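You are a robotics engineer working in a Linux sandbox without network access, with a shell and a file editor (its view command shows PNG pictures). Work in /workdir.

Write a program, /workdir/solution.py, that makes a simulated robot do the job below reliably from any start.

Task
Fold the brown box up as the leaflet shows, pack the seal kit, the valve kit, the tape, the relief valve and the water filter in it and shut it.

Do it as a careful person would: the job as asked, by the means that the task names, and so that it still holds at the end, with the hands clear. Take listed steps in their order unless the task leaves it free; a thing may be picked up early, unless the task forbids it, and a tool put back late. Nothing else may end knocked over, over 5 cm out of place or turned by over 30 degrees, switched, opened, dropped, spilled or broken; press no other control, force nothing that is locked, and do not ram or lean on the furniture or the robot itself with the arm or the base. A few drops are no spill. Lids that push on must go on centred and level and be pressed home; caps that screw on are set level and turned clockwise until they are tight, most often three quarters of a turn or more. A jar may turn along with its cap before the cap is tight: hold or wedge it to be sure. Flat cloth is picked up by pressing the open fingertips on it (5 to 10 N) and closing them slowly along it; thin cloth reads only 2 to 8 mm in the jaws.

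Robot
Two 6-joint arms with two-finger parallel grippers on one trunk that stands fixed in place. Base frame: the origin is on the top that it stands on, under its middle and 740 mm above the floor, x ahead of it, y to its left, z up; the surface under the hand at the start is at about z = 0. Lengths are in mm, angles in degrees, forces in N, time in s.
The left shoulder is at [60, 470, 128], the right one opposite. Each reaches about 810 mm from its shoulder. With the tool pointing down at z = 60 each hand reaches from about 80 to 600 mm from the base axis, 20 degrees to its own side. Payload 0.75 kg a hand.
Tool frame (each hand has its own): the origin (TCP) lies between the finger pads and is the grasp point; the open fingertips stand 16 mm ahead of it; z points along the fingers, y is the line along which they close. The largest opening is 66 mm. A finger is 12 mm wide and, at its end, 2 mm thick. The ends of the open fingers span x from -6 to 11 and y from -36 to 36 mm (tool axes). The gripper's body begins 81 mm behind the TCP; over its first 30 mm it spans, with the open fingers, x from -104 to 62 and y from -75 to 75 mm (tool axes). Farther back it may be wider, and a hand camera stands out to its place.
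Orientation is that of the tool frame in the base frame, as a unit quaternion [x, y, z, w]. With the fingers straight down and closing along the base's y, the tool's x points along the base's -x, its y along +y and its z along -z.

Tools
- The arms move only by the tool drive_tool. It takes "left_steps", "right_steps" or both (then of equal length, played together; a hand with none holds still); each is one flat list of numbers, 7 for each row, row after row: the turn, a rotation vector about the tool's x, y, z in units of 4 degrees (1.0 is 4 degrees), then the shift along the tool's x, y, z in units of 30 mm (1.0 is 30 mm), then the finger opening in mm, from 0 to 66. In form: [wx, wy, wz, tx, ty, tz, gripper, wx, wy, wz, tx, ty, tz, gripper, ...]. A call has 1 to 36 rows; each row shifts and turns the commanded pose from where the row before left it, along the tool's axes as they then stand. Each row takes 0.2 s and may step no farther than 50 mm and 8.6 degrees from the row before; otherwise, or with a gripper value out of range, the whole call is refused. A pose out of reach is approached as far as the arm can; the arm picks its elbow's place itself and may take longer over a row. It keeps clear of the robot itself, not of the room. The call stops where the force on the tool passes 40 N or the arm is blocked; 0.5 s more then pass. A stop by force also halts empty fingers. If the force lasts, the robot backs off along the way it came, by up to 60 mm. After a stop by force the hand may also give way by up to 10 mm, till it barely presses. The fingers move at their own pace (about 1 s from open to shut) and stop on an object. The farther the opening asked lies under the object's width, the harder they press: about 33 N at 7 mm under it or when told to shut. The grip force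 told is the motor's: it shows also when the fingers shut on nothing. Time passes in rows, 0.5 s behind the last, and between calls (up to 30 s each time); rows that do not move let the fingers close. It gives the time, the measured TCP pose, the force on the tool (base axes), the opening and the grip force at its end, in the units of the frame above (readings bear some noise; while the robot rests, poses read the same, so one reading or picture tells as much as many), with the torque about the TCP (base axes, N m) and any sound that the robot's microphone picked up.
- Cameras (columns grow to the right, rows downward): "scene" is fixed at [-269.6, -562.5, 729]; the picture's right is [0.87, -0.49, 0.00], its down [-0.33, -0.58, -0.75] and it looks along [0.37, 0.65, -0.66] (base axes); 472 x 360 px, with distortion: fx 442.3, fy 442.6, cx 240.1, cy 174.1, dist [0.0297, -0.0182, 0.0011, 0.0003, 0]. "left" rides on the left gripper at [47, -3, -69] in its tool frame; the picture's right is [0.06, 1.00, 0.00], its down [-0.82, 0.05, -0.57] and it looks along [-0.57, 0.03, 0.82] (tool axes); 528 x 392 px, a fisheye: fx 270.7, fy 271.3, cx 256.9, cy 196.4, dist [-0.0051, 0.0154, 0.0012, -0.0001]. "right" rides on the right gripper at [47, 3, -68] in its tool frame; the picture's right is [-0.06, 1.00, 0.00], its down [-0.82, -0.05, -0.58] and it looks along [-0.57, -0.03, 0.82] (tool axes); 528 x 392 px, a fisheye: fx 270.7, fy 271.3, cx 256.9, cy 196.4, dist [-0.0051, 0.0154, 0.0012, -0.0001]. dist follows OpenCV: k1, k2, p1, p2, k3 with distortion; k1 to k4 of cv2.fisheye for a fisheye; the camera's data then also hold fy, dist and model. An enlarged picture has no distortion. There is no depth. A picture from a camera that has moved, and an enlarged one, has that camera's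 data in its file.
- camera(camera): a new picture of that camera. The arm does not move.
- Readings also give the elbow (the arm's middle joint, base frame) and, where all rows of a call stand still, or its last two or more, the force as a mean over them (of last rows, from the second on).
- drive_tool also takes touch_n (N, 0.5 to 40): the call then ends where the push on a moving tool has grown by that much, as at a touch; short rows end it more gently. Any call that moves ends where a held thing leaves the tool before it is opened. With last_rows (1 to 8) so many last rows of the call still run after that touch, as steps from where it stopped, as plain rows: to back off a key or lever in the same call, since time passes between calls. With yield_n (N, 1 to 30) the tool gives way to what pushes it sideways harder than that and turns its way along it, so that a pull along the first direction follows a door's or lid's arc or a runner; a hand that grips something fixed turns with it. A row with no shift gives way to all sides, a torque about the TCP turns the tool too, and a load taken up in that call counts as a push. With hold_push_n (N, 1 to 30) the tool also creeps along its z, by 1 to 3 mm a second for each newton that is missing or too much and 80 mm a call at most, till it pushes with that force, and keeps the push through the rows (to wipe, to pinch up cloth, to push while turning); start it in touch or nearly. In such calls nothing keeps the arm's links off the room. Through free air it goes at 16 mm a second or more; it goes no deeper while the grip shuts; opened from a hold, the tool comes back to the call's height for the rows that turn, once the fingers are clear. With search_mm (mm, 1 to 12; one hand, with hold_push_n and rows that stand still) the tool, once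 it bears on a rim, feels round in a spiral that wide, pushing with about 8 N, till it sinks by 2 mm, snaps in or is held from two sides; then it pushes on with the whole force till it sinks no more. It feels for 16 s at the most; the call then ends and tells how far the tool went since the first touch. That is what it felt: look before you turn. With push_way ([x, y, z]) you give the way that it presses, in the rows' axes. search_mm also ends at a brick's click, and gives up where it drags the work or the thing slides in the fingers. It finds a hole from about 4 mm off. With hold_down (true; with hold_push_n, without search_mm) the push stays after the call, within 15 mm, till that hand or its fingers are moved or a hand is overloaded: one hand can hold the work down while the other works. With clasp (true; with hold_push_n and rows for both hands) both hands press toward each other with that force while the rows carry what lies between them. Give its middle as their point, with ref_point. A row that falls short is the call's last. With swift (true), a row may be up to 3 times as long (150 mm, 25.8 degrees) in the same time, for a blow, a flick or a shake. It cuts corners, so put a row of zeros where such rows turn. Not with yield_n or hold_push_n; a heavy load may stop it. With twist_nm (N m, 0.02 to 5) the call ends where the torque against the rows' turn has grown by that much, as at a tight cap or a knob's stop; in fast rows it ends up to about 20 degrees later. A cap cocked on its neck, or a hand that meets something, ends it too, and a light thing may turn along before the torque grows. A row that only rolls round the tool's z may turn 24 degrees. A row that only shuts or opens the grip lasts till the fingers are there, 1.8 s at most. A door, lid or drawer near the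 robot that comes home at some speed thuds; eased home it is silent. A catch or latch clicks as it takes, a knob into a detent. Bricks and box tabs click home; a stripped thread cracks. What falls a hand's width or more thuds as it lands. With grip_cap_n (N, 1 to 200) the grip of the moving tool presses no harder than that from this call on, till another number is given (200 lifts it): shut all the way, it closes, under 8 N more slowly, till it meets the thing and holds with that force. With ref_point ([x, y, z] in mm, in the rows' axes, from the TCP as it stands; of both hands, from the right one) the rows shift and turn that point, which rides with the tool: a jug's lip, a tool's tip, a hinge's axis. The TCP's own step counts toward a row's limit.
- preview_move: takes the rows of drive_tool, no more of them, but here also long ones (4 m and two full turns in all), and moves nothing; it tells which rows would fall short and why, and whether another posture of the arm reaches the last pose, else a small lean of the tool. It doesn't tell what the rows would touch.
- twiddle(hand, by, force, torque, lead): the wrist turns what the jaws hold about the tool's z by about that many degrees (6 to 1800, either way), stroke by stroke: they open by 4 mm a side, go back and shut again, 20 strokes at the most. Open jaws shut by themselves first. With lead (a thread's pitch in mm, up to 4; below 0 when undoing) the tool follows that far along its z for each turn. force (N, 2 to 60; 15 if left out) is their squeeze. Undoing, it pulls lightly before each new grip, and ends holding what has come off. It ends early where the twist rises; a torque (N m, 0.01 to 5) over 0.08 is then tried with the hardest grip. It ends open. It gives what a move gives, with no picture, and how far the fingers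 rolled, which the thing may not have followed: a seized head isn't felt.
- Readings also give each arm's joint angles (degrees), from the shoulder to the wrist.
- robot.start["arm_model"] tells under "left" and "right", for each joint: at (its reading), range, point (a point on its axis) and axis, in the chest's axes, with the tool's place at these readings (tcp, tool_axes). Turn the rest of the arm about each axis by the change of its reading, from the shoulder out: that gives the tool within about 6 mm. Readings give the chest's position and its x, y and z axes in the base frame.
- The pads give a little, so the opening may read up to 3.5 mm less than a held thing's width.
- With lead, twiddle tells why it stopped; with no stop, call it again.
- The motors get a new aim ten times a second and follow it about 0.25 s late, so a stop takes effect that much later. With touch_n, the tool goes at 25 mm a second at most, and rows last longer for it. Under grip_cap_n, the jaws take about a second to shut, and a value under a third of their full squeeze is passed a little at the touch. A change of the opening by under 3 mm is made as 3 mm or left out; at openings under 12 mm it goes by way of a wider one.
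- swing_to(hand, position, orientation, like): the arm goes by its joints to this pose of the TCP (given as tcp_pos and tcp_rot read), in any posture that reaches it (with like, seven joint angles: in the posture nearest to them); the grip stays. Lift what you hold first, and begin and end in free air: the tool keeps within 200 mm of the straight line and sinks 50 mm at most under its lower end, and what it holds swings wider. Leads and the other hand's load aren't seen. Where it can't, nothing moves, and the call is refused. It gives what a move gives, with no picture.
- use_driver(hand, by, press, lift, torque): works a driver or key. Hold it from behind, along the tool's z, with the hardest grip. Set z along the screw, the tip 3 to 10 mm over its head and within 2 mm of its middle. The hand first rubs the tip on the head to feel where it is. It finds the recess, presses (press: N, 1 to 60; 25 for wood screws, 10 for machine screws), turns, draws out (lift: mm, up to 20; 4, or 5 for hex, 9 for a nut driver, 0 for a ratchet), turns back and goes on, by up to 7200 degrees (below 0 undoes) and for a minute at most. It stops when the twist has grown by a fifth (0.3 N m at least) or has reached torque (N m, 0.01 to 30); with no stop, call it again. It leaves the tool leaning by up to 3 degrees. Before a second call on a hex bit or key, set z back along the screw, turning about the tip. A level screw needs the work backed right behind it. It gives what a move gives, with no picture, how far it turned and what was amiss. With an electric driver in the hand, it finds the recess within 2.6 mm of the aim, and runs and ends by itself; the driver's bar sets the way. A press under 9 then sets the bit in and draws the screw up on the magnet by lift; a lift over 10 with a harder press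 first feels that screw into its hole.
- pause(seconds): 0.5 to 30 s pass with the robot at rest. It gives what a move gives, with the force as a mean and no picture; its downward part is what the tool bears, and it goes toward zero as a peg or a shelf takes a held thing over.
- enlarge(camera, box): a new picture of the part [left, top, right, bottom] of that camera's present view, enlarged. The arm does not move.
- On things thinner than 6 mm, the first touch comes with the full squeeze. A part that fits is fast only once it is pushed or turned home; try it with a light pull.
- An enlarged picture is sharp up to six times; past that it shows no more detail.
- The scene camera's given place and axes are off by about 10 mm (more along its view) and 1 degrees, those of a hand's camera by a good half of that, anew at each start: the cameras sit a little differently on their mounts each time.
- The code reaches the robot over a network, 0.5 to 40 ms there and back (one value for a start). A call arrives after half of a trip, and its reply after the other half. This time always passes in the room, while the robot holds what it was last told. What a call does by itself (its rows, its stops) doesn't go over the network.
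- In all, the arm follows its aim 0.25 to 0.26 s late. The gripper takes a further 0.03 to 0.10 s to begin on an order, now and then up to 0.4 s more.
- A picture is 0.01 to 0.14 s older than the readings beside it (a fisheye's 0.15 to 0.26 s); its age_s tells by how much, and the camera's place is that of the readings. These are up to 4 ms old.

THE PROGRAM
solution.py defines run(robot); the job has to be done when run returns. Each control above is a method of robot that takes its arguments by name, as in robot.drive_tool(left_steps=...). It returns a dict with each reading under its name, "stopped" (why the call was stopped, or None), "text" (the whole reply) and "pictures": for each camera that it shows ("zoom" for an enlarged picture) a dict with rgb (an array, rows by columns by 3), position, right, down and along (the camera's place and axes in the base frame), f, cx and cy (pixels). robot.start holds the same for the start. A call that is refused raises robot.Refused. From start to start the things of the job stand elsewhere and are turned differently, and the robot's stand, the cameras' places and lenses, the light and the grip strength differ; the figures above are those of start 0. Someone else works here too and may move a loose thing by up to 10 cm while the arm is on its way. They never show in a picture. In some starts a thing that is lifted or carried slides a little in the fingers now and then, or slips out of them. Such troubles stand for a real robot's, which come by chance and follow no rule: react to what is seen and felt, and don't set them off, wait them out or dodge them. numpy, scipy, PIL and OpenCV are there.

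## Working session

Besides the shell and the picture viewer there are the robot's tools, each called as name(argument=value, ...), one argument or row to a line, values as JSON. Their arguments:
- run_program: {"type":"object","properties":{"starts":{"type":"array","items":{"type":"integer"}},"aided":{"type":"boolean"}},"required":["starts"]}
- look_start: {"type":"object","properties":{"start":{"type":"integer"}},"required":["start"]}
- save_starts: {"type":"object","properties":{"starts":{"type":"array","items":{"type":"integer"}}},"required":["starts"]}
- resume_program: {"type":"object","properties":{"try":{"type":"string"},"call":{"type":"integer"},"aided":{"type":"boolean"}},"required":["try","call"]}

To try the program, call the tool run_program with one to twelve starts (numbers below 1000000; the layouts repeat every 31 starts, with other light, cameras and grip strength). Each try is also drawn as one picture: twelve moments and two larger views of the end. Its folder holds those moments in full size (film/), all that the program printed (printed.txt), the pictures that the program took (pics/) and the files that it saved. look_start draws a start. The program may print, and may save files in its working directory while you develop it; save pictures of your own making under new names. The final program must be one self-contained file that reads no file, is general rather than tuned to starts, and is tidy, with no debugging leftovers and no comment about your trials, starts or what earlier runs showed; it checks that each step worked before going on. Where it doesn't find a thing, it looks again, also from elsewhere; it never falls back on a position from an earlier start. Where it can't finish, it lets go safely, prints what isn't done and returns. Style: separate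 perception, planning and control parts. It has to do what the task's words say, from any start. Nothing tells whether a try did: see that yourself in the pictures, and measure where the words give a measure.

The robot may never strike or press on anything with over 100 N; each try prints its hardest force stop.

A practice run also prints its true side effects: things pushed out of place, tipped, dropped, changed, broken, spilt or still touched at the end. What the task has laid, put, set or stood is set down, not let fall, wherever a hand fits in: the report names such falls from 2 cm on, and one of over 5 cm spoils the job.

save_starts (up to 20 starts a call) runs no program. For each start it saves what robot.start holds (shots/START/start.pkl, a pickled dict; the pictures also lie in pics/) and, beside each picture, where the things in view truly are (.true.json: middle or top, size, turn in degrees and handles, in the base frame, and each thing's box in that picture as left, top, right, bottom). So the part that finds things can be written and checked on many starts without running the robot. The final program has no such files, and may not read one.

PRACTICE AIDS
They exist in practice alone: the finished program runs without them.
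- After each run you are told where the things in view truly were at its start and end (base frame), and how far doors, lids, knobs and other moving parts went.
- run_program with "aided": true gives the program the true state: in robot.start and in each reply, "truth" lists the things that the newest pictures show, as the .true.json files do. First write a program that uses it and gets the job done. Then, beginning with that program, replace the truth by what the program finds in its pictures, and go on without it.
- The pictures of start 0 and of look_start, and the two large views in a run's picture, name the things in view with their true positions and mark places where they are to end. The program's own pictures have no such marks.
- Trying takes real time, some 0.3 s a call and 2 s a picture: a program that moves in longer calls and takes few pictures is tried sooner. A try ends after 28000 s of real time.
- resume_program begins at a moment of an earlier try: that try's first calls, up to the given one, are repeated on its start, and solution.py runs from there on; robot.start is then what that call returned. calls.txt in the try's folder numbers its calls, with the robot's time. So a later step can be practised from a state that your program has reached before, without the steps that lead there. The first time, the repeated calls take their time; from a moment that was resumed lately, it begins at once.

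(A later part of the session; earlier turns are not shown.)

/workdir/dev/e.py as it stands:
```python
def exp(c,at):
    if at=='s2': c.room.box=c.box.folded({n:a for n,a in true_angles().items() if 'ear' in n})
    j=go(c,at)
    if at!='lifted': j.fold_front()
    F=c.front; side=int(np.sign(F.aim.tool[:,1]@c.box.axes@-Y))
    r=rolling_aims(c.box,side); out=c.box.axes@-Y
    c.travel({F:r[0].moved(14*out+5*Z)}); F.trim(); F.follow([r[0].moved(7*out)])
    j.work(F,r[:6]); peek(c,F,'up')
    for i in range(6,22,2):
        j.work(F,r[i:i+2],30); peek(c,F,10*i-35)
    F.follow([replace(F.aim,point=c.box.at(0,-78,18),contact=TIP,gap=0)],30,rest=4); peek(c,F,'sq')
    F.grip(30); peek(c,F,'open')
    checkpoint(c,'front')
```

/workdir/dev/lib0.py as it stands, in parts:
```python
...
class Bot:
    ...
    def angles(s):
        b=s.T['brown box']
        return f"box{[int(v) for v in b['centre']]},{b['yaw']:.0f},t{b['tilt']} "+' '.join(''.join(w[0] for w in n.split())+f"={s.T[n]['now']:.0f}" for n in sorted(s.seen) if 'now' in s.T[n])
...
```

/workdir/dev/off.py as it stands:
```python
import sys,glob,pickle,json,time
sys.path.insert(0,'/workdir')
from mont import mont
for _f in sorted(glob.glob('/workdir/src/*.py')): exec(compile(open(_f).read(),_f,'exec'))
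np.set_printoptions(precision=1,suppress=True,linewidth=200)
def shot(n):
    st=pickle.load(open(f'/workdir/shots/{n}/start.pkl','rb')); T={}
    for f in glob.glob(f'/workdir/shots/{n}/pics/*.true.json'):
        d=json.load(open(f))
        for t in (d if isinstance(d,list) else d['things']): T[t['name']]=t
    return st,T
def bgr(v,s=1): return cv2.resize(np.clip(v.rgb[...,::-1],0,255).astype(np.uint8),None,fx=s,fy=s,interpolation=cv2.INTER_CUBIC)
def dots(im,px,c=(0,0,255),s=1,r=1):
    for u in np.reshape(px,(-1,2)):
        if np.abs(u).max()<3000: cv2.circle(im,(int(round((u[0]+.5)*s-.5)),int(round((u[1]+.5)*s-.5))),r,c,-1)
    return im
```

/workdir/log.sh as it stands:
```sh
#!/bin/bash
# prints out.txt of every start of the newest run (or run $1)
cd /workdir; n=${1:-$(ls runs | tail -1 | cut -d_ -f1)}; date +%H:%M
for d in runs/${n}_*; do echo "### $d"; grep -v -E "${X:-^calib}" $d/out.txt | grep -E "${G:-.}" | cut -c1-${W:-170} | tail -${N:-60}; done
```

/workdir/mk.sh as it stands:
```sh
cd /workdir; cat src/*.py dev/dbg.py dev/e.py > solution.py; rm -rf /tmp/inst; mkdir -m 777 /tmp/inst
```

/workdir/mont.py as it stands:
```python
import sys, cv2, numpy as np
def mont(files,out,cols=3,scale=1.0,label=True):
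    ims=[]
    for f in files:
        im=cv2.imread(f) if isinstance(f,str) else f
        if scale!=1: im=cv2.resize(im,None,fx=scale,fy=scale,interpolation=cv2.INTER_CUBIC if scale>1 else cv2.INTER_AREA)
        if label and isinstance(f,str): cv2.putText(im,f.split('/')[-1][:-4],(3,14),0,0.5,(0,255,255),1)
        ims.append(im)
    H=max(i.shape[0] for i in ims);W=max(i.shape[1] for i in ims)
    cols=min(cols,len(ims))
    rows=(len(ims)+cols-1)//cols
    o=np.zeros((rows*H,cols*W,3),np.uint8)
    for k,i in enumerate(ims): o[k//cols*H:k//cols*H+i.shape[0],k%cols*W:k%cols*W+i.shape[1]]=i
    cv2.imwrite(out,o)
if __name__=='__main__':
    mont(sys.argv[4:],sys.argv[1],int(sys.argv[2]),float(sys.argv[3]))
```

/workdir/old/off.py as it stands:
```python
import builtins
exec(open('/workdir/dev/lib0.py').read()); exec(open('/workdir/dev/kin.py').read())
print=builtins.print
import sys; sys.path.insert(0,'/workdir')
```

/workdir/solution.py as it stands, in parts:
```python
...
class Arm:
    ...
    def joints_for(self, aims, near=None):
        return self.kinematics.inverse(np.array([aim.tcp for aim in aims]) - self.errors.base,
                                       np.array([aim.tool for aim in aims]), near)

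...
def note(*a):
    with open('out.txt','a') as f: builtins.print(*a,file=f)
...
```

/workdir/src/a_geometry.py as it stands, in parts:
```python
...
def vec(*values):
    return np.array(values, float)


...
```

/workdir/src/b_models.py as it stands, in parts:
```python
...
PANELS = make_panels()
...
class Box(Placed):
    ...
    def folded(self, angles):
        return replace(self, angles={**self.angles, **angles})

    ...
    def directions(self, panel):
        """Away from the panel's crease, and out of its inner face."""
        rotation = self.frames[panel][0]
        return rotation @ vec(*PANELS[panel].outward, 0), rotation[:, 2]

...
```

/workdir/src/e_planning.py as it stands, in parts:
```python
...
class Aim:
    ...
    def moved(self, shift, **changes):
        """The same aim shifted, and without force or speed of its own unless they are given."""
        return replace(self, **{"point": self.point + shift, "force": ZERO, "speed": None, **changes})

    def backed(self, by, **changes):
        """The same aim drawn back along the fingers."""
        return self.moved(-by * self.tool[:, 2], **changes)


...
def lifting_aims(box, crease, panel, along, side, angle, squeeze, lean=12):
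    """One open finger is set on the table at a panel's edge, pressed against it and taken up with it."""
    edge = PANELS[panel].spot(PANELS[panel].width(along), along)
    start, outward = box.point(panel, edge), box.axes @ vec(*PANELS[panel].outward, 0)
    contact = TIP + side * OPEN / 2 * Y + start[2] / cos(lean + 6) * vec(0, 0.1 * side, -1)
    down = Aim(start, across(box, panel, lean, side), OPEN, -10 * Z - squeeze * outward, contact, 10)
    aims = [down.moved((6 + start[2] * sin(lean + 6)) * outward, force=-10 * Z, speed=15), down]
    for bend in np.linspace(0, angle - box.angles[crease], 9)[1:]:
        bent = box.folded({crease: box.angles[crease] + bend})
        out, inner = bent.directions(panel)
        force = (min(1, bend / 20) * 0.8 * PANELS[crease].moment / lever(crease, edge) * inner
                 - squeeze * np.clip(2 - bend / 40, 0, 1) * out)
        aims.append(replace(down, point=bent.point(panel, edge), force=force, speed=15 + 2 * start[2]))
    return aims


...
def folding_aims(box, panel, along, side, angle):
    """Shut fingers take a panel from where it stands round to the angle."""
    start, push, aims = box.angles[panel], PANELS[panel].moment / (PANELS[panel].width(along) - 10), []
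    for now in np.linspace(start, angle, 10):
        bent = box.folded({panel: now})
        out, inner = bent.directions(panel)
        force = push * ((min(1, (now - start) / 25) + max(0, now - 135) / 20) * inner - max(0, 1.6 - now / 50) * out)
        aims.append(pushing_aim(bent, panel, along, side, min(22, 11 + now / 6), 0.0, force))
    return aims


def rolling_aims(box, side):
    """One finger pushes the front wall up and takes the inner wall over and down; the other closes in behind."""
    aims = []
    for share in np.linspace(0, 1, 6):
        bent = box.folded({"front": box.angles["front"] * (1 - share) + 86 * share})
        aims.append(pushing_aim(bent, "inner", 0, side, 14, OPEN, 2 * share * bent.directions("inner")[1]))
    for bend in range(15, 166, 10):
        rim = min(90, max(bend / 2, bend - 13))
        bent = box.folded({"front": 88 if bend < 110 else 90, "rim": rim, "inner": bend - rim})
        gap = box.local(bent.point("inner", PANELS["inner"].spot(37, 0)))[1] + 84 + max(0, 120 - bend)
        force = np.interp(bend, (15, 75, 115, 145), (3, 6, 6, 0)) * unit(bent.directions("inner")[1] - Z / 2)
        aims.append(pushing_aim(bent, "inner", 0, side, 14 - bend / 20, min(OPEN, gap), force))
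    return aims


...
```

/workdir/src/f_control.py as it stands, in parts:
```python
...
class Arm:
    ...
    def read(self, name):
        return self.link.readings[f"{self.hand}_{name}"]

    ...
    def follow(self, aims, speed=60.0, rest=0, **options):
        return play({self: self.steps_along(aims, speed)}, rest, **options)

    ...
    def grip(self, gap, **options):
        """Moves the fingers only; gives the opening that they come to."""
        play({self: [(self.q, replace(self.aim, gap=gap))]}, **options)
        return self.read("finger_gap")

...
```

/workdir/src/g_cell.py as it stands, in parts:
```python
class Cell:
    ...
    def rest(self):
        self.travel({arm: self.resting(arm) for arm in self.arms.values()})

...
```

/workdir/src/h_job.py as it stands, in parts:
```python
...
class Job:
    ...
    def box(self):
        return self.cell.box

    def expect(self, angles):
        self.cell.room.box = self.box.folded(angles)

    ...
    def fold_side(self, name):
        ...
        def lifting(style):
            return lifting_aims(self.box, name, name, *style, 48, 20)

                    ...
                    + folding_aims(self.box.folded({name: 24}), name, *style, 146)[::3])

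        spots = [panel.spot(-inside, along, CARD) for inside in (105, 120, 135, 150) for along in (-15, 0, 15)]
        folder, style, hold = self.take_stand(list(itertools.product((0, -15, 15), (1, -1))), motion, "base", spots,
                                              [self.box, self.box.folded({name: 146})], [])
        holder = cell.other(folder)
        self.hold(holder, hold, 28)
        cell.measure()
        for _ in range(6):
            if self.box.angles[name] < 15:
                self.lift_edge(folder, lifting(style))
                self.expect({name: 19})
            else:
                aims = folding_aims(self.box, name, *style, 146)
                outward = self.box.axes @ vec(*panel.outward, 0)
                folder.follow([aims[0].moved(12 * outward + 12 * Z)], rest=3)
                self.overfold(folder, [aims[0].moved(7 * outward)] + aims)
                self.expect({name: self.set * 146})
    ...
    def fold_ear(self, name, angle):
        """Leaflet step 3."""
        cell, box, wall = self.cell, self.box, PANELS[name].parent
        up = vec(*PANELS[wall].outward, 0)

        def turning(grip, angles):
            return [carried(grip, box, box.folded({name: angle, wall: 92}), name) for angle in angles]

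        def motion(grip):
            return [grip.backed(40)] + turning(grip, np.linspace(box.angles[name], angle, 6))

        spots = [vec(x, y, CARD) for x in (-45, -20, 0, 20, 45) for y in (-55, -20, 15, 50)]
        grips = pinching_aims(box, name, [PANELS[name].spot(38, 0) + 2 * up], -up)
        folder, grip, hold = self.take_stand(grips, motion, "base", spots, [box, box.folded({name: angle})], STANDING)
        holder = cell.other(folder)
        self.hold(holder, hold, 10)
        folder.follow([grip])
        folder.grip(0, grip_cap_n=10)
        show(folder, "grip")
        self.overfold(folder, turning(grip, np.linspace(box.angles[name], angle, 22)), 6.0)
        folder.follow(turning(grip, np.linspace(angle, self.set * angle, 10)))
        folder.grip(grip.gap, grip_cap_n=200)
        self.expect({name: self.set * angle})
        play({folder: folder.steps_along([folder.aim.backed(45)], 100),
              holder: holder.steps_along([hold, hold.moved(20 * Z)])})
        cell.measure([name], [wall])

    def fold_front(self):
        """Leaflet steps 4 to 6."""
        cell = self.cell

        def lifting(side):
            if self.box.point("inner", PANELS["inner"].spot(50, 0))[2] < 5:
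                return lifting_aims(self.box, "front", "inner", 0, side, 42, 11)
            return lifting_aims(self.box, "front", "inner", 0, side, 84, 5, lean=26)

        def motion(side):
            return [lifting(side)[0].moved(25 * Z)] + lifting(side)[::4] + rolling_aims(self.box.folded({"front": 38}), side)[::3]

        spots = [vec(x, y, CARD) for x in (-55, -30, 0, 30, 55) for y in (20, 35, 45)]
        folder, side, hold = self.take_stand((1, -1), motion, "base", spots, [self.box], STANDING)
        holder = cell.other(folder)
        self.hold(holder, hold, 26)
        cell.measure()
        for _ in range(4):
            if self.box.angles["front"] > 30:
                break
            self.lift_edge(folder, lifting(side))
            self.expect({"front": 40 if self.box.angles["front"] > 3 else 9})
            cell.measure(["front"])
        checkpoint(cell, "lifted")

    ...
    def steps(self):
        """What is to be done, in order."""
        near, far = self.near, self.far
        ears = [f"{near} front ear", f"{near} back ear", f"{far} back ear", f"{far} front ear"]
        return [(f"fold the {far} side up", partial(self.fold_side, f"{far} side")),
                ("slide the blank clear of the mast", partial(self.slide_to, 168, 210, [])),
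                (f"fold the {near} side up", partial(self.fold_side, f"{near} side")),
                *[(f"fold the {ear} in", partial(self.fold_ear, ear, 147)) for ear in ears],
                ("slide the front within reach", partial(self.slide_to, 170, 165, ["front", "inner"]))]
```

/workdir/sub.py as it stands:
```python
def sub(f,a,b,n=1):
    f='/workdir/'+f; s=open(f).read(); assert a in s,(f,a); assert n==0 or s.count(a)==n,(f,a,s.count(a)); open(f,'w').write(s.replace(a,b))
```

```bash
cd /workdir && N=26 ./log.sh; G='meas|BAD|CHECK' W=110 ./log.sh
```

```text
12:28
### runs/040_start0
down   #215 r (2.1 -199.5 0.4) e(2.1 -1.5 1.1) F(1 0 14) g66 [174 165 0] rim=1 inner=-1 rs=86 rbe=84 rfe=84 ls~87 lbe=85 lfe=80
push   #216 r (1.7 -191.2 0.5) e(1.7 1.0 0.1) F(-2 -22 11) g66 [174 165 0] rim=1 inner=-1 rs=86 rbe=84 rfe=84 ls~87 lbe=85 lfe=80
lift   #217 r (-1.2 -154.8 76.6) e(-1.2 10.0 1.0) F(-2 -9 -2) g66 [174 165 0] front=1 rim=1 inner=-1 rs=86 rbe=84 rfe=84 ls~87 lbe=85 lfe=80
meas #222 t365 [-0.5 -0.2 -0.8] front 0/1
down   #223 r (2.0 -197.9 1.0) e(2.0 0.4 0.9) F(-0 -0 16) g66 [174 165 0] front=1 rim=1 inner=-1 rs=86 rbe=84 rfe=84 ls~87 lbe=85 lfe=80
push   #224 r (2.5 -191.4 1.3) e(2.5 0.9 0.3) F(-2 -22 12) g66 [174 165 0] front=1 rim=1 inner=-1 rs=86 rbe=84 rfe=84 ls~87 lbe=85 lfe=80
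lift   #225 r (3.4 -157.0 74.2) e(3.4 7.8 -1.2) F(-1 -13 -1) g66 [174 166 0] front=27 rim=21 inner=13 rs=86 rbe=84 rfe=84 ls~87 lbe=85 lfe=80
meas #230 t378 [-1.1  0.3 -0.8] front 8/6
down   #231 r (2.0 -207.4 17.3) e(2.0 -1.7 1.5) F(-1 -1 16) g66 [174 165 0] front=6 rim=6 rs=86 rbe=84 rfe=84 ls~87 lbe=85 lfe=80
push   #232 r (4.1 -193.0 17.5) e(4.1 -1.7 0.2) F(-3 -16 13) g66 [174 165 0] front=6 rim=6 rs=86 rbe=84 rfe=84 ls~87 lbe=85 lfe=80
lift   #233 r (5.3 -92.1 113.9) e(5.3 2.5 1.0) F(-2 -13 -2) g66 [174 165 0] front=82 rim=14 inner=6 rs=85 rbe=84 rfe=88 ls~87 lbe=85 lfe=88
meas #238 t390 [-0.5 -0.5 -0.6] front 41/38
CHECKPOINT lifted call 239 t 390.9 [174 165 0] front=38 rim=8 inner=1 rs=85 rbe=84 rfe=84 ls~87 lbe=85 lfe=81
up     #243 r (4.3 -88.5 99.5) e(4.3 4.2 1.5) F(-2 -10 -2) g66 [174 165 0] front=80 rim=11 inner=4 rs=84 rbe=84 rfe=88 ls~83 lbe=85 lfe=88
25     #245 r (4.4 -64.9 97.8) e(4.4 4.3 2.0) F(-2 -12 -0) g66 [174 165 0] front=91 rim=15 inner=7 rs=84 rbe=84 rfe=92 ls~83 lbe=85 lfe=92
45     #247 r (4.3 -51.7 91.0) e(4.3 4.3 2.5) F(-3 -14 -0) g66 [174 165 0] front=92 rim=27 inner=13 rs=83 rbe=84 rfe=107 ls~83 lbe=85 lfe=102
65     #249 r (4.3 -41.6 80.8) e(4.3 4.4 3.8) F(-2 -13 2) g66 [174 165 0] front=92 rim=44 inner=13 rs=83 rbe=84 rfe=108 ls~83 lbe=85 lfe=103
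85     #251 r (4.1 -35.8 68.9) e(4.1 4.8 6.0) F(-2 -18 5) g65 [174 165 0] front=92 rim=53 inner=22 rs=83 rbe=84 rfe=108 ls~83 lbe=85 lfe=103
105    #253 r (4.2 -34.2 59.9) e(4.2 6.1 11.9) F(-1 -16 10) g58 [174 165 0] front=92 rim=47 inner=44 rs=83 rbe=84 rfe=107 ls~83 lbe=85 lfe=102
125    #255 r (4.5 -37.2 56.0) e(4.5 6.4 21.3) F(-3 -21 15) g43 [174 166 0] front=92 rim=46 inner=50 rs=83 rbe=84 rfe=102 ls~83 lbe=85 lfe=102
145    #257 r (4.5 -44.4 54.7) e(4.5 7.9 29.3) F(-2 -13 22) g36 [174 166 0] front=91 rim=39 inner=62 rs=83 rbe=84 rfe=101 ls~83 lbe=85 lfe=100
165    #259 r (4.4 -54.4 52.5) e(4.4 9.2 33.0) F(-1 -5 18) g27 [174 166 0] front=91 rim=24 inner=88 rs=84 rbe=84 rfe=97 ls~83 lbe=85 lfe=96
sq     #261 r (4.5 -71.5 49.3) e(4.5 6.5 31.3) F(-2 -10 20) g15 [174 167 0] front=91 rim=30 inner=109 rs=85 rbe=84 rfe=91 ls~83 lbe=85 lfe=91
open   #263 r (4.8 -66.9 38.2) e(4.8 11.1 20.2) F(1 5 6) g29 [174 167 0] front=88 rim=41 inner=94 rs=85 rbe=84 rfe=89 ls~83 lbe=85 lfe=89
CHECKPOINT front call 264 t 410.3 [174 167 0] front=88 rim=42 inner=94 rs=85 rbe=84 rfe=89 ls~83 lbe=85 lfe=89
real 868 cpu 21 [174 167 0] front=88 rim=42 inner=94 rs=85 rbe=84 rfe=89 ls~83 lbe=85 lfe=89
### runs/040_start4
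CHECKPOINT s7 call 190 t 313.8 [176 167 0] rs=87 rbe=87 rfe=83 ls~87 lbe~86 lfe=82
pair -8.0 14.7 -1.6
pair 16.3 16.1 16.5
meas #196 t322 [ 0.8 -1.9 -0.3]
down   #197 r (-0.2 -195.6 1.0) e(-0.2 2.6 1.0) F(-0 -0 14) g66 [176 167 0] rs=87 rbe=87 rfe=83 ls~87 lbe=86 lfe=82
push   #198 r (-0.0 -190.7 0.9) e(-0.0 1.5 -0.1) F(-3 -23 10) g66 [176 167 0] rs=87 rbe=87 rfe=83 ls~87 lbe=86 lfe=82
lift   #199 r (-0.4 -156.2 74.9) e(-0.4 8.6 -0.6) F(-1 -13 0) g66 [176 167 0] front=29 rim=20 inner=12 rs=87 rbe=87 rfe=83 ls~87 lbe=86 lfe=82
meas #204 t335 [-0.1 -1.  -0.4] front 9/7
down   #205 r (-0.8 -206.6 18.5) e(-0.8 -0.5 1.8) F(-1 -7 15) g66 [176 167 0] front=7 rim=6 rs=87 rbe=87 rfe=83 ls~87 lbe=86 lfe=82
push   #206 r (0.7 -194.9 18.7) e(0.7 -3.7 0.2) F(-2 -17 13) g66 [176 167 0] front=7 rim=6 rs=87 rbe=87 rfe=83 ls~87 lbe=86 lfe=82
lift   #207 r (0.3 -91.3 115.8) e(0.3 3.2 2.6) F(-2 -12 -2) g66 [176 167 0] front=83 rim=12 inner=5 rs=85 rbe=87 rfe=89 ls~87 lbe=86 lfe=88
meas #212 t346 [-1.1 -2.4 -0.7] front 42/39
CHECKPOINT lifted call 213 t 347.6 [176 167 0] front=39 rim=7 inner=1 rs=85 rbe=87 rfe=83 ls~87 lbe=86 lfe=82
up     #217 r (0.1 -87.7 101.1) e(0.1 5.0 3.1) F(-1 -9 -2) g66 [176 167 0] front=80 rim=10 inner=4 rs=84 rbe=87 rfe=88 ls~84 lbe=86 lfe=88
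25     #219 r (-0.4 -65.5 99.2) e(-0.4 3.6 3.4) F(-2 -12 -0) g66 [177 167 0] front=91 rim=14 inner=6 rs=84 rbe=87 rfe=91 ls~84 lbe=86 lfe=91
45     #221 r (-0.2 -50.7 91.9) e(-0.2 5.2 3.5) F(-2 -13 1) g65 [177 167 0] front=92 rim=26 inner=13 rs=83 rbe=87 rfe=105 ls~84 lbe=86 lfe=103
65     #223 r (-0.5 -40.9 82.4) e(-0.5 5.1 5.4) F(-2 -11 3) g66 [177 167 0] front=92 rim=42 inner=13 rs=83 rbe=87 rfe=105 ls~84 lbe=86 lfe=103
85     #225 r (-0.4 -35.2 70.3) e(-0.4 5.4 7.4) F(-2 -13 4) g66 [177 167 0] front=92 rim=57 inner=16 rs=83 rbe=87 rfe=102 ls~84 lbe=86 lfe=101
105    #227 r (-0.5 -33.4 59.3) e(-0.5 6.9 11.3) F(-2 -10 6) g59 [177 167 0] front=91 rim=57 inner=32 rs=84 rbe=87 rfe=100 ls~84 lbe=86 lfe=101
125    #229 r (-0.1 -38.1 53.3) e(-0.1 5.6 18.6) F(-2 -18 12) g42 [177 167 0] front=91 rim=63 inner=35 rs=85 rbe=87 rfe=98 ls~84 lbe=86 lfe=98
145    #231 r (0.1 -44.4 51.8) e(0.1 7.9 26.4) F(-1 -6 22) g37 [177 167 0] front=91 rim=60 inner=42 rs=85 rbe=87 rfe=97 ls~84 lbe=86 lfe=97
165    #233 r (0.3 -54.7 49.7) e(0.3 8.9 30.2) F(-0 -2 15) g27 [177 168 0] front=91 rim=54 inner=62 rs=85 rbe=87 rfe=96 ls~84 lbe=86 lfe=96
sq     #235 r (0.3 -71.5 46.9) e(0.3 6.5 28.9) F(-1 -8 16) g16 [177 168 0] front=91 rim=52 inner=90 rs=86 rbe=87 rfe=93 ls~84 lbe=86 lfe=93
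open   #237 r (1.3 -67.0 42.7) e(1.3 11.0 24.7) F(0 2 6) g30 [177 168 0] front=89 rim=51 inner=74 rs=86 rbe=87 rfe=90 ls~84 lbe=86 lfe=90
CHECKPOINT front call 238 t 366.6 [177 168 0] front=89 rim=52 inner=74 rs=86 rbe=87 rfe=90 ls~84 lbe=86 lfe=90
real 789 cpu 21 [177 168 0] front=89 rim=52 inner=74 rs=86 rbe=87 rfe=90 ls~84 lbe=86 lfe=90
12:28
### runs/040_start0
CHECKPOINT cal call 33 t 73.0 [79 160 8] 
meas #39 t81 [ 0.2 -1.   0.1]
meas #47 t91 [-0.2 -1.4 -0.8] rs 21/21
meas #60 t110 [-0.3 -1.8 -0.9] rs 84/86
CHECKPOINT s0 call 62 t 113.0 [79 160 9] rs=86 rbe=-10 rfe=-10
meas #72 t126 [-0.3 -1.5 -0.6] rs 86/86
CHECKPOINT s1 call 73 t 126.8 [172 210 0] rs=86 rbe=-10 rfe=-10
meas #79 t136 [-0.5 -1.4 -0.6]
meas #87 t145 [-0.4 -0.6  0.1] ls 8/9
meas #95 t154 [-0.7 -0.7  0.1] ls 28/28
meas #108 t173 [ 0.2 -0.8 -0.7] ls 72/87
  BAD {'left side': 86.6}
CHECKPOINT s2 call 110 t 175.8 [170 210 0] rs=86 rbe=-10 rfe=-10 ls=87 lbe=-12 lfe=-12
meas #128 t208 [ 0.5 -0.3  0.2] lfe 95/81 ls 87/87
  BAD {'left front ear': 80.6}
CHECKPOINT s3 call 129 t 209.7 [160 210 3] front=1 rs=85 rbe~-10 rfe=-10 ls=87 lbe=-12 lfe=81
meas #147 t240 [-0.5  0.6 -0.4] lbe 80/85 ls 86/87
CHECKPOINT s4 call 148 t 241.5 [161 211 3] front=1 rs=85 rbe~-10 rfe=-10 ls=87 lbe=85 lfe=81
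meas #167 t274 [-0.2  1.2 -0.1] rbe 101/84 rs 85/86
  BAD {'right back ear': 84.0}
CHECKPOINT s5 call 168 t 275.4 [161 211 3] front=1 rs=86 rbe=84 rfe=-10 ls=87 lbe~85 lfe=80
meas #187 t312 [-0.8  0.7 -0.1] rfe 96/84 rs 86/86
  BAD {'right front ear': 83.9}
CHECKPOINT s6 call 188 t 312.8 [162 210 3] rs=86 rbe~84 rfe=84 ls=87 lbe=85 lfe=80
meas #199 t330 [ 0.2 -1.1 -1. ] rs 86/86
CHECKPOINT s7 call 200 t 331.2 [174 165 0] rs=86 rbe=84 rfe=84 ls~87 lbe~85 lfe=80
meas #206 t339 [-0.5 -0.9 -0.8]
meas #214 t352 [-0.4 -0.5 -0.7] front -0/0
meas #222 t365 [-0.5 -0.2 -0.8] front 0/1
meas #230 t378 [-1.1  0.3 -0.8] front 8/6
meas #238 t390 [-0.5 -0.5 -0.6] front 41/38
CHECKPOINT lifted call 239 t 390.9 [174 165 0] front=38 rim=8 inner=1 rs=85 rbe=84 rfe=84 ls~87 lbe=85 lfe=81
CHECKPOINT front call 264 t 410.3 [174 167 0] front=88 rim=42 inner=94 rs=85 rbe=84 rfe=89 ls~83 lbe=85 lfe=89
### runs/040_start4
CHECKPOINT cal call 30 t 58.7 [56 180 6] 
meas #36 t67 [ 0.2 -1.3  0.1]
meas #44 t77 [-0.  -0.9 -0.3] rs 20/21
meas #57 t96 [-0.1 -1.1 -0.3] rs 74/87
  BAD {'right side': 86.6}
CHECKPOINT s0 call 59 t 99.6 [54 179 7] rs=87 rbe=-13 rfe=-13
meas #70 t116 [ 0.6 -2.5 -0.1] rs 84/87
CHECKPOINT s1 call 71 t 117.2 [173 211 0] rs=87 rbe=-13 rfe=-13
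meas #77 t126 [-0.  -2.2 -0.2]
meas #85 t136 [-0.1 -2.6 -0.3] ls 21/21
meas #98 t155 [-0.4 -2.  -0.1] ls 86/86
CHECKPOINT s2 call 100 t 157.8 [173 211 0] rs=86 rbe=-13 rfe=-13 ls=86 lbe=-12 lfe=-12
meas #118 t189 [ 0.  -1.6 -0.1] lfe 94/82 ls 88/87
  BAD {'left front ear': 82.2}
CHECKPOINT s3 call 119 t 190.8 [160 210 4] rs=84 rbe=-12 rfe=-12 ls=87 lbe~-12 lfe=82
meas #137 t222 [-0.3 -2.3 -0.1] lbe 84/86 ls 86/87
CHECKPOINT s4 call 138 t 223.2 [160 210 4] front=1 rs=84 rbe~-12 rfe=-12 ls=87 lbe=86 lfe=82
meas #157 t256 [ 0.3 -2.   0.1] rbe 91/87 rs 84/87
CHECKPOINT s5 call 158 t 256.9 [158 209 4] front=1 rs=87 rbe=87 rfe=-12 ls=87 lbe~86 lfe=82
meas #177 t294 [-0.1 -1.6 -0.2] rfe 94/83 rs 84/87
  BAD {'right front ear': 83.1}
CHECKPOINT s6 call 178 t 295.3 [163 208 2] front=1 rs=87 rbe~87 rfe=83 ls=87 lbe=86 lfe=82
meas #189 t313 [ 0.6  0.4 -0.4] rs 88/87
CHECKPOINT s7 call 190 t 313.8 [176 167 0] rs=87 rbe=87 rfe=83 ls~87 lbe~86 lfe=82
meas #196 t322 [ 0.8 -1.9 -0.3]
meas #204 t335 [-0.1 -1.  -0.4] front 9/7
meas #212 t346 [-1.1 -2.4 -0.7] front 42/39
CHECKPOINT lifted call 213 t 347.6 [176 167 0] front=39 rim=7 inner=1 rs=85 rbe=87 rfe=83 ls~87 lbe=86 lfe=82
CHECKPOINT front call 238 t 366.6 [177 168 0] front=89 rim=52 inner=74 rs=86 rbe=87 rfe=90 ls~84 lbe=86 lfe=90
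```

```bash
cd /workdir && ls runs/040_start4/pics | tail -24 | tr '\n' ' '; python3 mont.py view/a.png 3 0.8 $(ls runs/040_start4/pics/*zoom*.png | tail -11 | sed -n '1p;3p;5p;7p;9p;11p')
```

```text
246_zoom.json 246_zoom.png 251_zoom.json 251_zoom.png 253_zoom.json 253_zoom.png 255_zoom.json 255_zoom.png 257_zoom.json 257_zoom.png 259_zoom.json 259_zoom.png 261_zoom.json 261_zoom.png 264_zoom.json 264_zoom.png 266_zoom.json 266_zoom.png 268_zoom.json 268_zoom.png 270_zoom.json 270_zoom.png 272_zoom.json 272_zoom.png 
```

View /workdir/view/a.png

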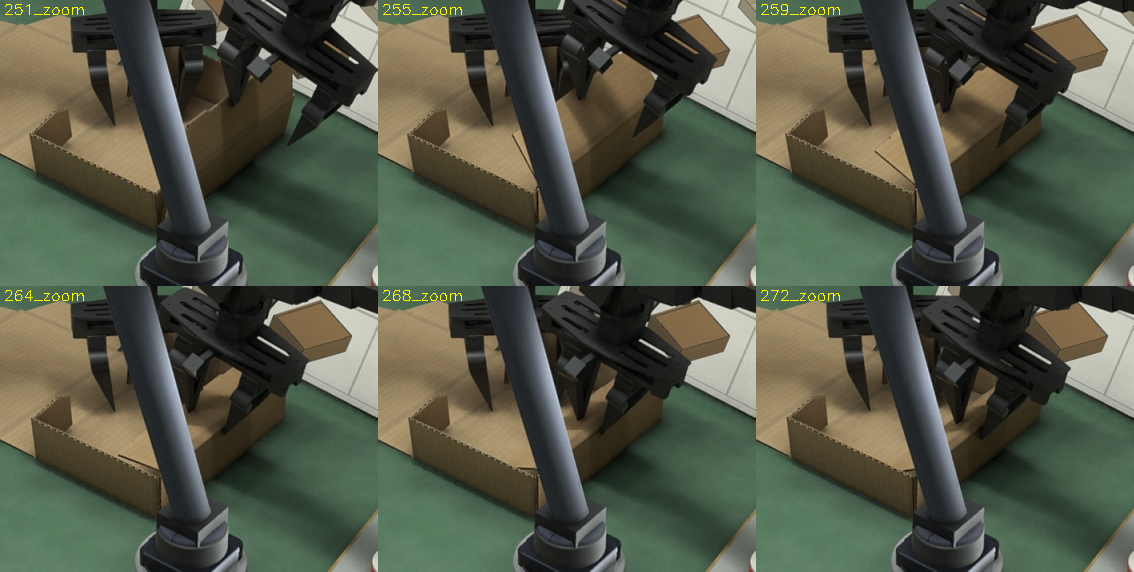

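```bash
cd /workdir
python3 - <<'E'
from sub import sub
s=open('src/h_job.py').read().replace('146','156')
s=s.replace("self.expect({name: self.set * 156})","self.expect({name: self.set * 156, **{ear: -34 for ear in PANELS if PANELS[ear].parent == name}})")
open('src/h_job.py','w').write(s)
E
./mk.sh; cat dryall.sh; ./dryall.sh 0 2 17 25
```

```text
#!/bin/bash
# dry-runs the given layouts (default all) and prints, per layout, the best pair merits, berths and any exception
cd /workdir; all=(${@:-$(seq 0 30)}); h=$(( (${#all[@]}+1)/2 ))
(D=a L=99999 python3 dry.py ${all[@]:0:$h} > /tmp/a.txt & D=b L=99999 python3 dry.py ${all[@]:$h} > /tmp/b.txt; wait)
cat /tmp/a.txt /tmp/b.txt | awk '/^==/{printf "\n%s:",$2} /^pair|^slide|^merit/{if($2>-50&&$2<'${M:-11}')printf " %s@%s",$2,s} /^CHECK/{s=$2} /^berth/{if($NF<14)printf " b%s",$NF} /^EXC/{printf " %s",substr($0,1,200)}' | grep -v ':$'; echo

0: -10.9@s5 EXC take_stand:1370 < _dts:1652 < fold_ear:1461 < go:1635 < exp:1656 < run:1604 Trouble: the hands have no room to work together
2: -10.4@s5 EXC take_stand:1370 < _dts:1652 < fold_ear:1461 < go:1635 < exp:1656 < run:1604 Trouble: the hands have no room to work together
17: 8.8@s2 -12.6@s5 EXC take_stand:1370 < _dts:1652 < fold_ear:1461 < go:1635 < exp:1656 < run:1604 Trouble: the hands have no room to work together
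25: 8.7@s2 -12.6@s5 EXC take_stand:1370 < _dts:1652 < fold_ear:1461 < go:1635 < exp:1656 < run:1604 Trouble: the hands have no room to work together
```

```bash
cd /workdir && WHY=10 L=9999 python3 dry.py 0 | awk '/CHECKPOINT s5/{f=1} f' | cut -c1-150
```

```text
CHECKPOINT s5 159
why l ./e-100 ./e-100 . . . . .
why r ./e-100 ./e-100 ./e-100 ./e-100 ./e-100 ./e-100 ./e-100
why l . . . . . . ./e-100
why r ./e-100 ./e-100 ./e-7 ./e-100 ./e-100 ./e-100 ./e-100
why l ./e-100 ./e-100 . . . . .
why r ./e-3 ./e-2 . . ./e-4 ./e-100 ./e-100
why l . . . . . . .
why r ./e-2 . . . ./e-3 ./e-100 ./e-100
why l ./e-100 . . . . . .
why r ./e-100 ./e-100 ./e-100 ./e-100 ./e-100 ./e-100 ./e-100
why l . . . . . . ./e-100
why r ./e-100 ./e-100 ./e-100 ./e-100 ./e-100 ./e-100 ./e-100
why l ./e-100 ./e-100 . . . . ./e-3
why r . . . . . ./e-100 ./e-100
why l thing39:1 thing39:-7 . . . . ./e-4
why r thing39:1 thing39:-7 . . . box39:1/e-100 ./e-100
why l ./e-2 ./e-3 box39:10 . thing39:-4 thing39:-2 .
why r ./e-100 ./e-100 box39:7/e-100 box39:3/e-100 thing39:12/e-100 thing39:5/e-100 ./e-3
why l . ./e-3 box37:17 . . . ./e-100
why r ./e-100 ./e-100 ./e-100 ./e-100 box37:13/e-100 box37:16/e-100 ./e-4
pair -10.9 14.7 -9.3
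pair -64.5 -85.0 16.9
EXC take_stand:1370 < _dts:1652 < fold_ear:1461 < go:1635 < exp:1656 < run:1604 Trouble: the hands have no room to work together
real 12 cpu 13 [79 160 8] 
```

```bash
cd /workdir && python3 - <<'E'
from sub import sub
sub('src/h_job.py',"for x in (-45, -20, 0, 20, 45) for y in (-55, -20, 15, 50)]","for x in (-45, 0, 45) for y in (-165, -110, -50, 0, 50, 110)]")
sub('src/h_job.py',"return lifting_aims(self.box, \"front\", \"inner\", 0, side, 42, 11)","return lifting_aims(self.box, \"front\", \"inner\", 0, side, 42, (16, 8))")
sub('src/h_job.py',"0, side, 84, 5, lean=26)","0, side, 84, (5, 0), lean=26)")
sub('src/h_job.py',"*style, 48, 20)","*style, 48, (20, 17))")
sub('src/e_planning.py',"- squeeze * np.clip(2 - bend / 40, 0, 1) * out)","- np.interp(bend, (5, angle - box.angles[crease]), squeeze) * out)")
sub('src/h_job.py',"partial(self.fold_ear, ear, 147)","partial(self.fold_ear, ear, 150)")
sub('src/h_job.py',"for _ in range(4):\n            if self.box.angles[\"front\"] > 30:","for _ in range(6):\n            if self.box.angles[\"front\"] > 30:")
E
./mk.sh; ./dryall.sh 0 2 17 25 4 19
```

```text
0: EXC lifting_aims:911 < lifting:1418 < motion:1421 < take_stand:1359 < _dts:1652 < fold_side:1425 < go:1635 < exp:1656 < run:1604 ValueError: operands could not be broadcast together with shapes (2,) (
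2: EXC lifting_aims:911 < lifting:1418 < motion:1421 < take_stand:1359 < _dts:1652 < fold_side:1425 < go:1635 < exp:1656 < run:1604 ValueError: operands could not be broadcast together with shapes (2,) (
17: EXC lifting_aims:911 < lifting:1418 < motion:1421 < take_stand:1359 < _dts:1652 < fold_side:1425 < go:1635 < exp:1656 < run:1604 ValueError: operands could not be broadcast together with shapes (2,) (
25: EXC lifting_aims:911 < lifting:1418 < motion:1421 < take_stand:1359 < _dts:1652 < fold_side:1425 < go:1635 < exp:1656 < run:1604 ValueError: operands could not be broadcast together with shapes (2,) (
4: EXC lifting_aims:911 < lifting:1418 < motion:1421 < take_stand:1359 < _dts:1652 < fold_side:1425 < go:1635 < exp:1656 < run:1604 ValueError: operands could not be broadcast together with shapes (2,) (
19: EXC lifting_aims:911 < lifting:1418 < motion:1421 < take_stand:1359 < _dts:1652 < fold_side:1425 < go:1635 < exp:1656 < run:1604 ValueError: operands could not be broadcast together with shapes (2,) (
```

```bash
cd /workdir && python3 - <<'E'
from sub import sub
sub('src/e_planning.py',"-10 * Z - squeeze * outward","-10 * Z - squeeze[0] * outward")
sub('src/e_planning.py',"max(0, now - 135) / 20","max(0, now - 135) / 16")
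E
./mk.sh; ./dryall.sh 0 2 17 25 4 19
```

```text
0: -18.3@s5 EXC take_stand:1370 < _dts:1652 < fold_ear:1461 < go:1635 < exp:1656 < run:1604 Trouble: the hands have no room to work together
2: EXC take_stand:1370 < _dts:1652 < fold_ear:1461 < go:1635 < exp:1656 < run:1604 Trouble: the hands have no room to work together
17: 8.6@s2 EXC take_stand:1370 < _dts:1652 < fold_ear:1461 < go:1635 < exp:1656 < run:1604 Trouble: the hands have no room to work together
25: 8.5@s2 EXC take_stand:1370 < _dts:1652 < fold_ear:1461 < go:1635 < exp:1656 < run:1604 Trouble: the hands have no room to work together
4: EXC take_stand:1370 < _dts:1652 < fold_ear:1461 < go:1635 < exp:1656 < run:1604 Trouble: the hands have no room to work together
19: 8.0@s5 -21.3@s5 EXC take_stand:1370 < _dts:1652 < fold_ear:1461 < go:1635 < exp:1656 < run:1604 Trouble: the hands have no room to work together
```

```bash
cd /workdir && cat > /tmp/p.py <<'E'
_w=why
def why(c,arm,m,box=None,spared=()):
    if arm is c.back and c.box.angles['right back ear']>50:
        q=arm.joints_for(m); note('Q',' | '.join(' '.join(f'{v:.0f}' for v in r[3:]) for r in q[[0,1,3,5,6]]))
E
cat /tmp/p.py >> solution.py; WHY=10 L=9999 python3 dry.py 0 | awk '/CHECKPOINT s5/{f=1} f' | cut -c1-150; sed -n '/^class Kinematics/,$p' src/a_geometry.py
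```

```text
CHECKPOINT s5 155
Q 0 68 175 | 2 60 174 | 2 58 -118 | 2 55 -43 | 2 54 -3
Q 0 69 -5 | 2 61 -6 | 2 59 61 | 2 55 136 | 2 54 177
Q -1 89 176 | 1 81 175 | 15 69 -130 | 19 43 -62 | 4 35 -5
Q -1 90 -4 | 1 81 -5 | 15 69 49 | 20 42 117 | 4 34 175
Q 2 46 173 | 5 39 171 | -16 51 -99 | -8 69 -33 | 1 73 -2
Q 2 47 -7 | 5 40 -9 | -16 51 80 | -8 69 146 | 1 72 178
Q -1 111 176 | -1 101 176 | 25 81 -138 | 48 37 -93 | 12 13 -13
Q -1 112 -4 | -1 101 -4 | 25 82 42 | 48 37 85 | 13 13 166
Q 9 24 166 | 17 17 158 | -37 50 -77 | -14 84 -28 | 1 90 -2
Q 9 24 -13 | 16 18 -21 | -37 50 102 | -14 84 151 | 1 90 178
pair -18.3 -13.4 -3.7
pair -64.1 -84.4 16.8
EXC take_stand:1370 < _dts:1652 < fold_ear:1461 < go:1635 < exp:1656 < run:1604 Trouble: the hands have no room to work together
real 10 cpu 11 [79 160 8] 

class Kinematics:
    """Closed-form kinematics of one arm. All methods take arrays of poses or joint angles."""

    REAL_JOINTS = [0, 1, 3, 4, 5, 6]

    def __init__(self, model, chest):
        points = np.array(model["point"]) + chest
        upper = points[3] - points[1]
        mirror = np.sign(model["axis"][0][2])
        self.signs = vec(mirror, 1, 1, mirror, 1, mirror)
        ahead = turn(Z, mirror * model["at"][0]) @ X
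        self.shoulder = points[1]
        self.upper = np.linalg.norm(upper)
        self.crook = atan2(upper @ ahead, upper[2]) - model["at"][1]
        self.fore = np.linalg.norm(points[5] - points[3])
        self.hand = np.linalg.norm(np.array(model["tcp"]) + chest - points[5])
        self.low, self.high = np.array(model["range"])[self.REAL_JOINTS].T
        self.low[2] = self.crook + 12       # keeps the elbow from locking straight

    def links(self, q):
        """Elbow, wrist, TCP, tool orientation and the six joint axes."""
        q1, q2, q3, q4, q5, q6 = np.moveaxis(np.asarray(q, float), -1, 0)
        waist = turn(Z, q1)
        forearm = waist @ turn(Y, q2 + q3) @ turn(Z, q4)
        tool = forearm @ turn(Y, q5) @ turn(Z, q6)
        elbow = self.shoulder + self.upper * (waist @ turn(Y, q2 + self.crook))[..., 2]
        wrist = elbow + self.fore * forearm[..., 2]
        axes = np.stack([waist[..., 2], waist[..., 1], waist[..., 1],
                         forearm[..., 2], forearm[..., 1], tool[..., 2]], -2)
        return elbow, wrist, wrist + self.hand * tool[..., 2], tool, axes

    def forward(self, q):
        return self.links(q)[2:4]

    def inverse(self, tcp, tool, near=None):
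        """Joint angles, elbow up and straight if out of reach. `near` picks the wrist's posture."""
        to_wrist = tcp - self.hand * tool[..., 2] - self.shoulder
        span = np.linalg.norm(to_wrist, axis=-1)
        stretch = (span ** 2 - self.upper ** 2 - self.fore ** 2) / (2 * self.upper * self.fore)
        bend = np.degrees(np.arccos(np.clip(stretch, -1, 1)))
        q1 = atan2(to_wrist[..., 1], to_wrist[..., 0])
        q2 = (atan2(np.hypot(to_wrist[..., 0], to_wrist[..., 1]), to_wrist[..., 2]) - self.crook
              - atan2(self.fore * sin(bend), self.upper + self.fore * cos(bend)))
        q3 = bend + self.crook
        rest = np.swapaxes(turn(Z, q1) @ turn(Y, q2 + q3), -1, -2) @ tool
        q = np.stack([q1, q2, q3, atan2(rest[..., 1, 2], rest[..., 0, 2]),
                      atan2(np.hypot(rest[..., 0, 2], rest[..., 1, 2]), rest[..., 2, 2]),
                      atan2(rest[..., 2, 1], -rest[..., 2, 0])], -1)
        if near is None:
            return q
        flipped = wrap(q * vec(1, 1, 1, 1, -1, 1) + vec(0, 0, 0, 180, 0, 180))
        return np.where(np.abs(wrap(q[..., 3:4] - near[3])) > 90, flipped, q)

    def room(self, q):
        """Degrees left to the nearest joint limit; negative out of reach."""
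        return np.minimum(q - self.low, self.high - q).min(-1)

    def torques(self, q, point, force):
        """Joint torques (N m) that make the hand push with `force` at `point` (tool frame)."""
        elbow, wrist, tcp, tool, axes = self.links(q)
        pivots = np.array([self.shoulder, self.shoulder, elbow, wrist, wrist, wrist])
        return np.cross(axes, tcp + tool @ point - pivots) @ force / 1000

    def weight_levers(self, q):
        """Lever (m) of gravity about each joint for the upper arm, forearm, tool z and tool x."""
        elbow, wrist, _, tool, axes = self.links(q)
        parts = np.array([elbow - self.shoulder, wrist - elbow, 100 * tool[:, 2], 100 * tool[:, 0]])
        return axes @ np.cross(parts, -Z).T / 1000
```

```bash
cd /workdir && python3 - <<'E'
from sub import sub
f='src/h_job.py'
sub(f,"""        cell, box, wall = self.cell, self.box, PANELS[name].parent
        up = vec(*PANELS[wall].outward, 0)
""","""        cell, box, wall = self.cell, self.box.folded({name: 0}), PANELS[name].parent
        up = vec(*PANELS[wall].outward, 0)

        def astride(grip):
            return grip.moved(-20 * box.directions(name)[1], gap=60.0)
""")
sub(f,"return [grip.backed(40)] + turning(grip, np.linspace(box.angles[name], angle, 6))","return [astride(grip).backed(40)] + turning(grip, np.linspace(0, angle, 6))")
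sub(f,"""        folder.follow([grip])
        folder.grip(0, grip_cap_n=10)""","""        folder.follow([astride(grip), replace(grip, gap=60.0)])
        folder.grip(0, grip_cap_n=10)""")
sub(f,"turning(grip, np.linspace(box.angles[name], angle, 22))","turning(grip, np.linspace(0, angle, 22))")
E
./mk.sh; ./dryall.sh 0 2 17 25 4 19
```

```text
0: -7.3@s7
2: -7.3@s7
17: 9.5@s2 -8.9@s7 10.3@s7
25: 9.5@s2 -8.9@s7 10.4@s7
4: -7.3@s7
19: 8.0@front -3.9@s7
```

```bash
cd /workdir && python3 - <<'E'
from sub import sub
sub('src/e_planning.py',"(15, 75, 115, 145), (3, 6, 6, 0)","(15, 75, 115, 165), (3, 7, 8, 3)")
E
./mk.sh
```

```text
(no output)
```

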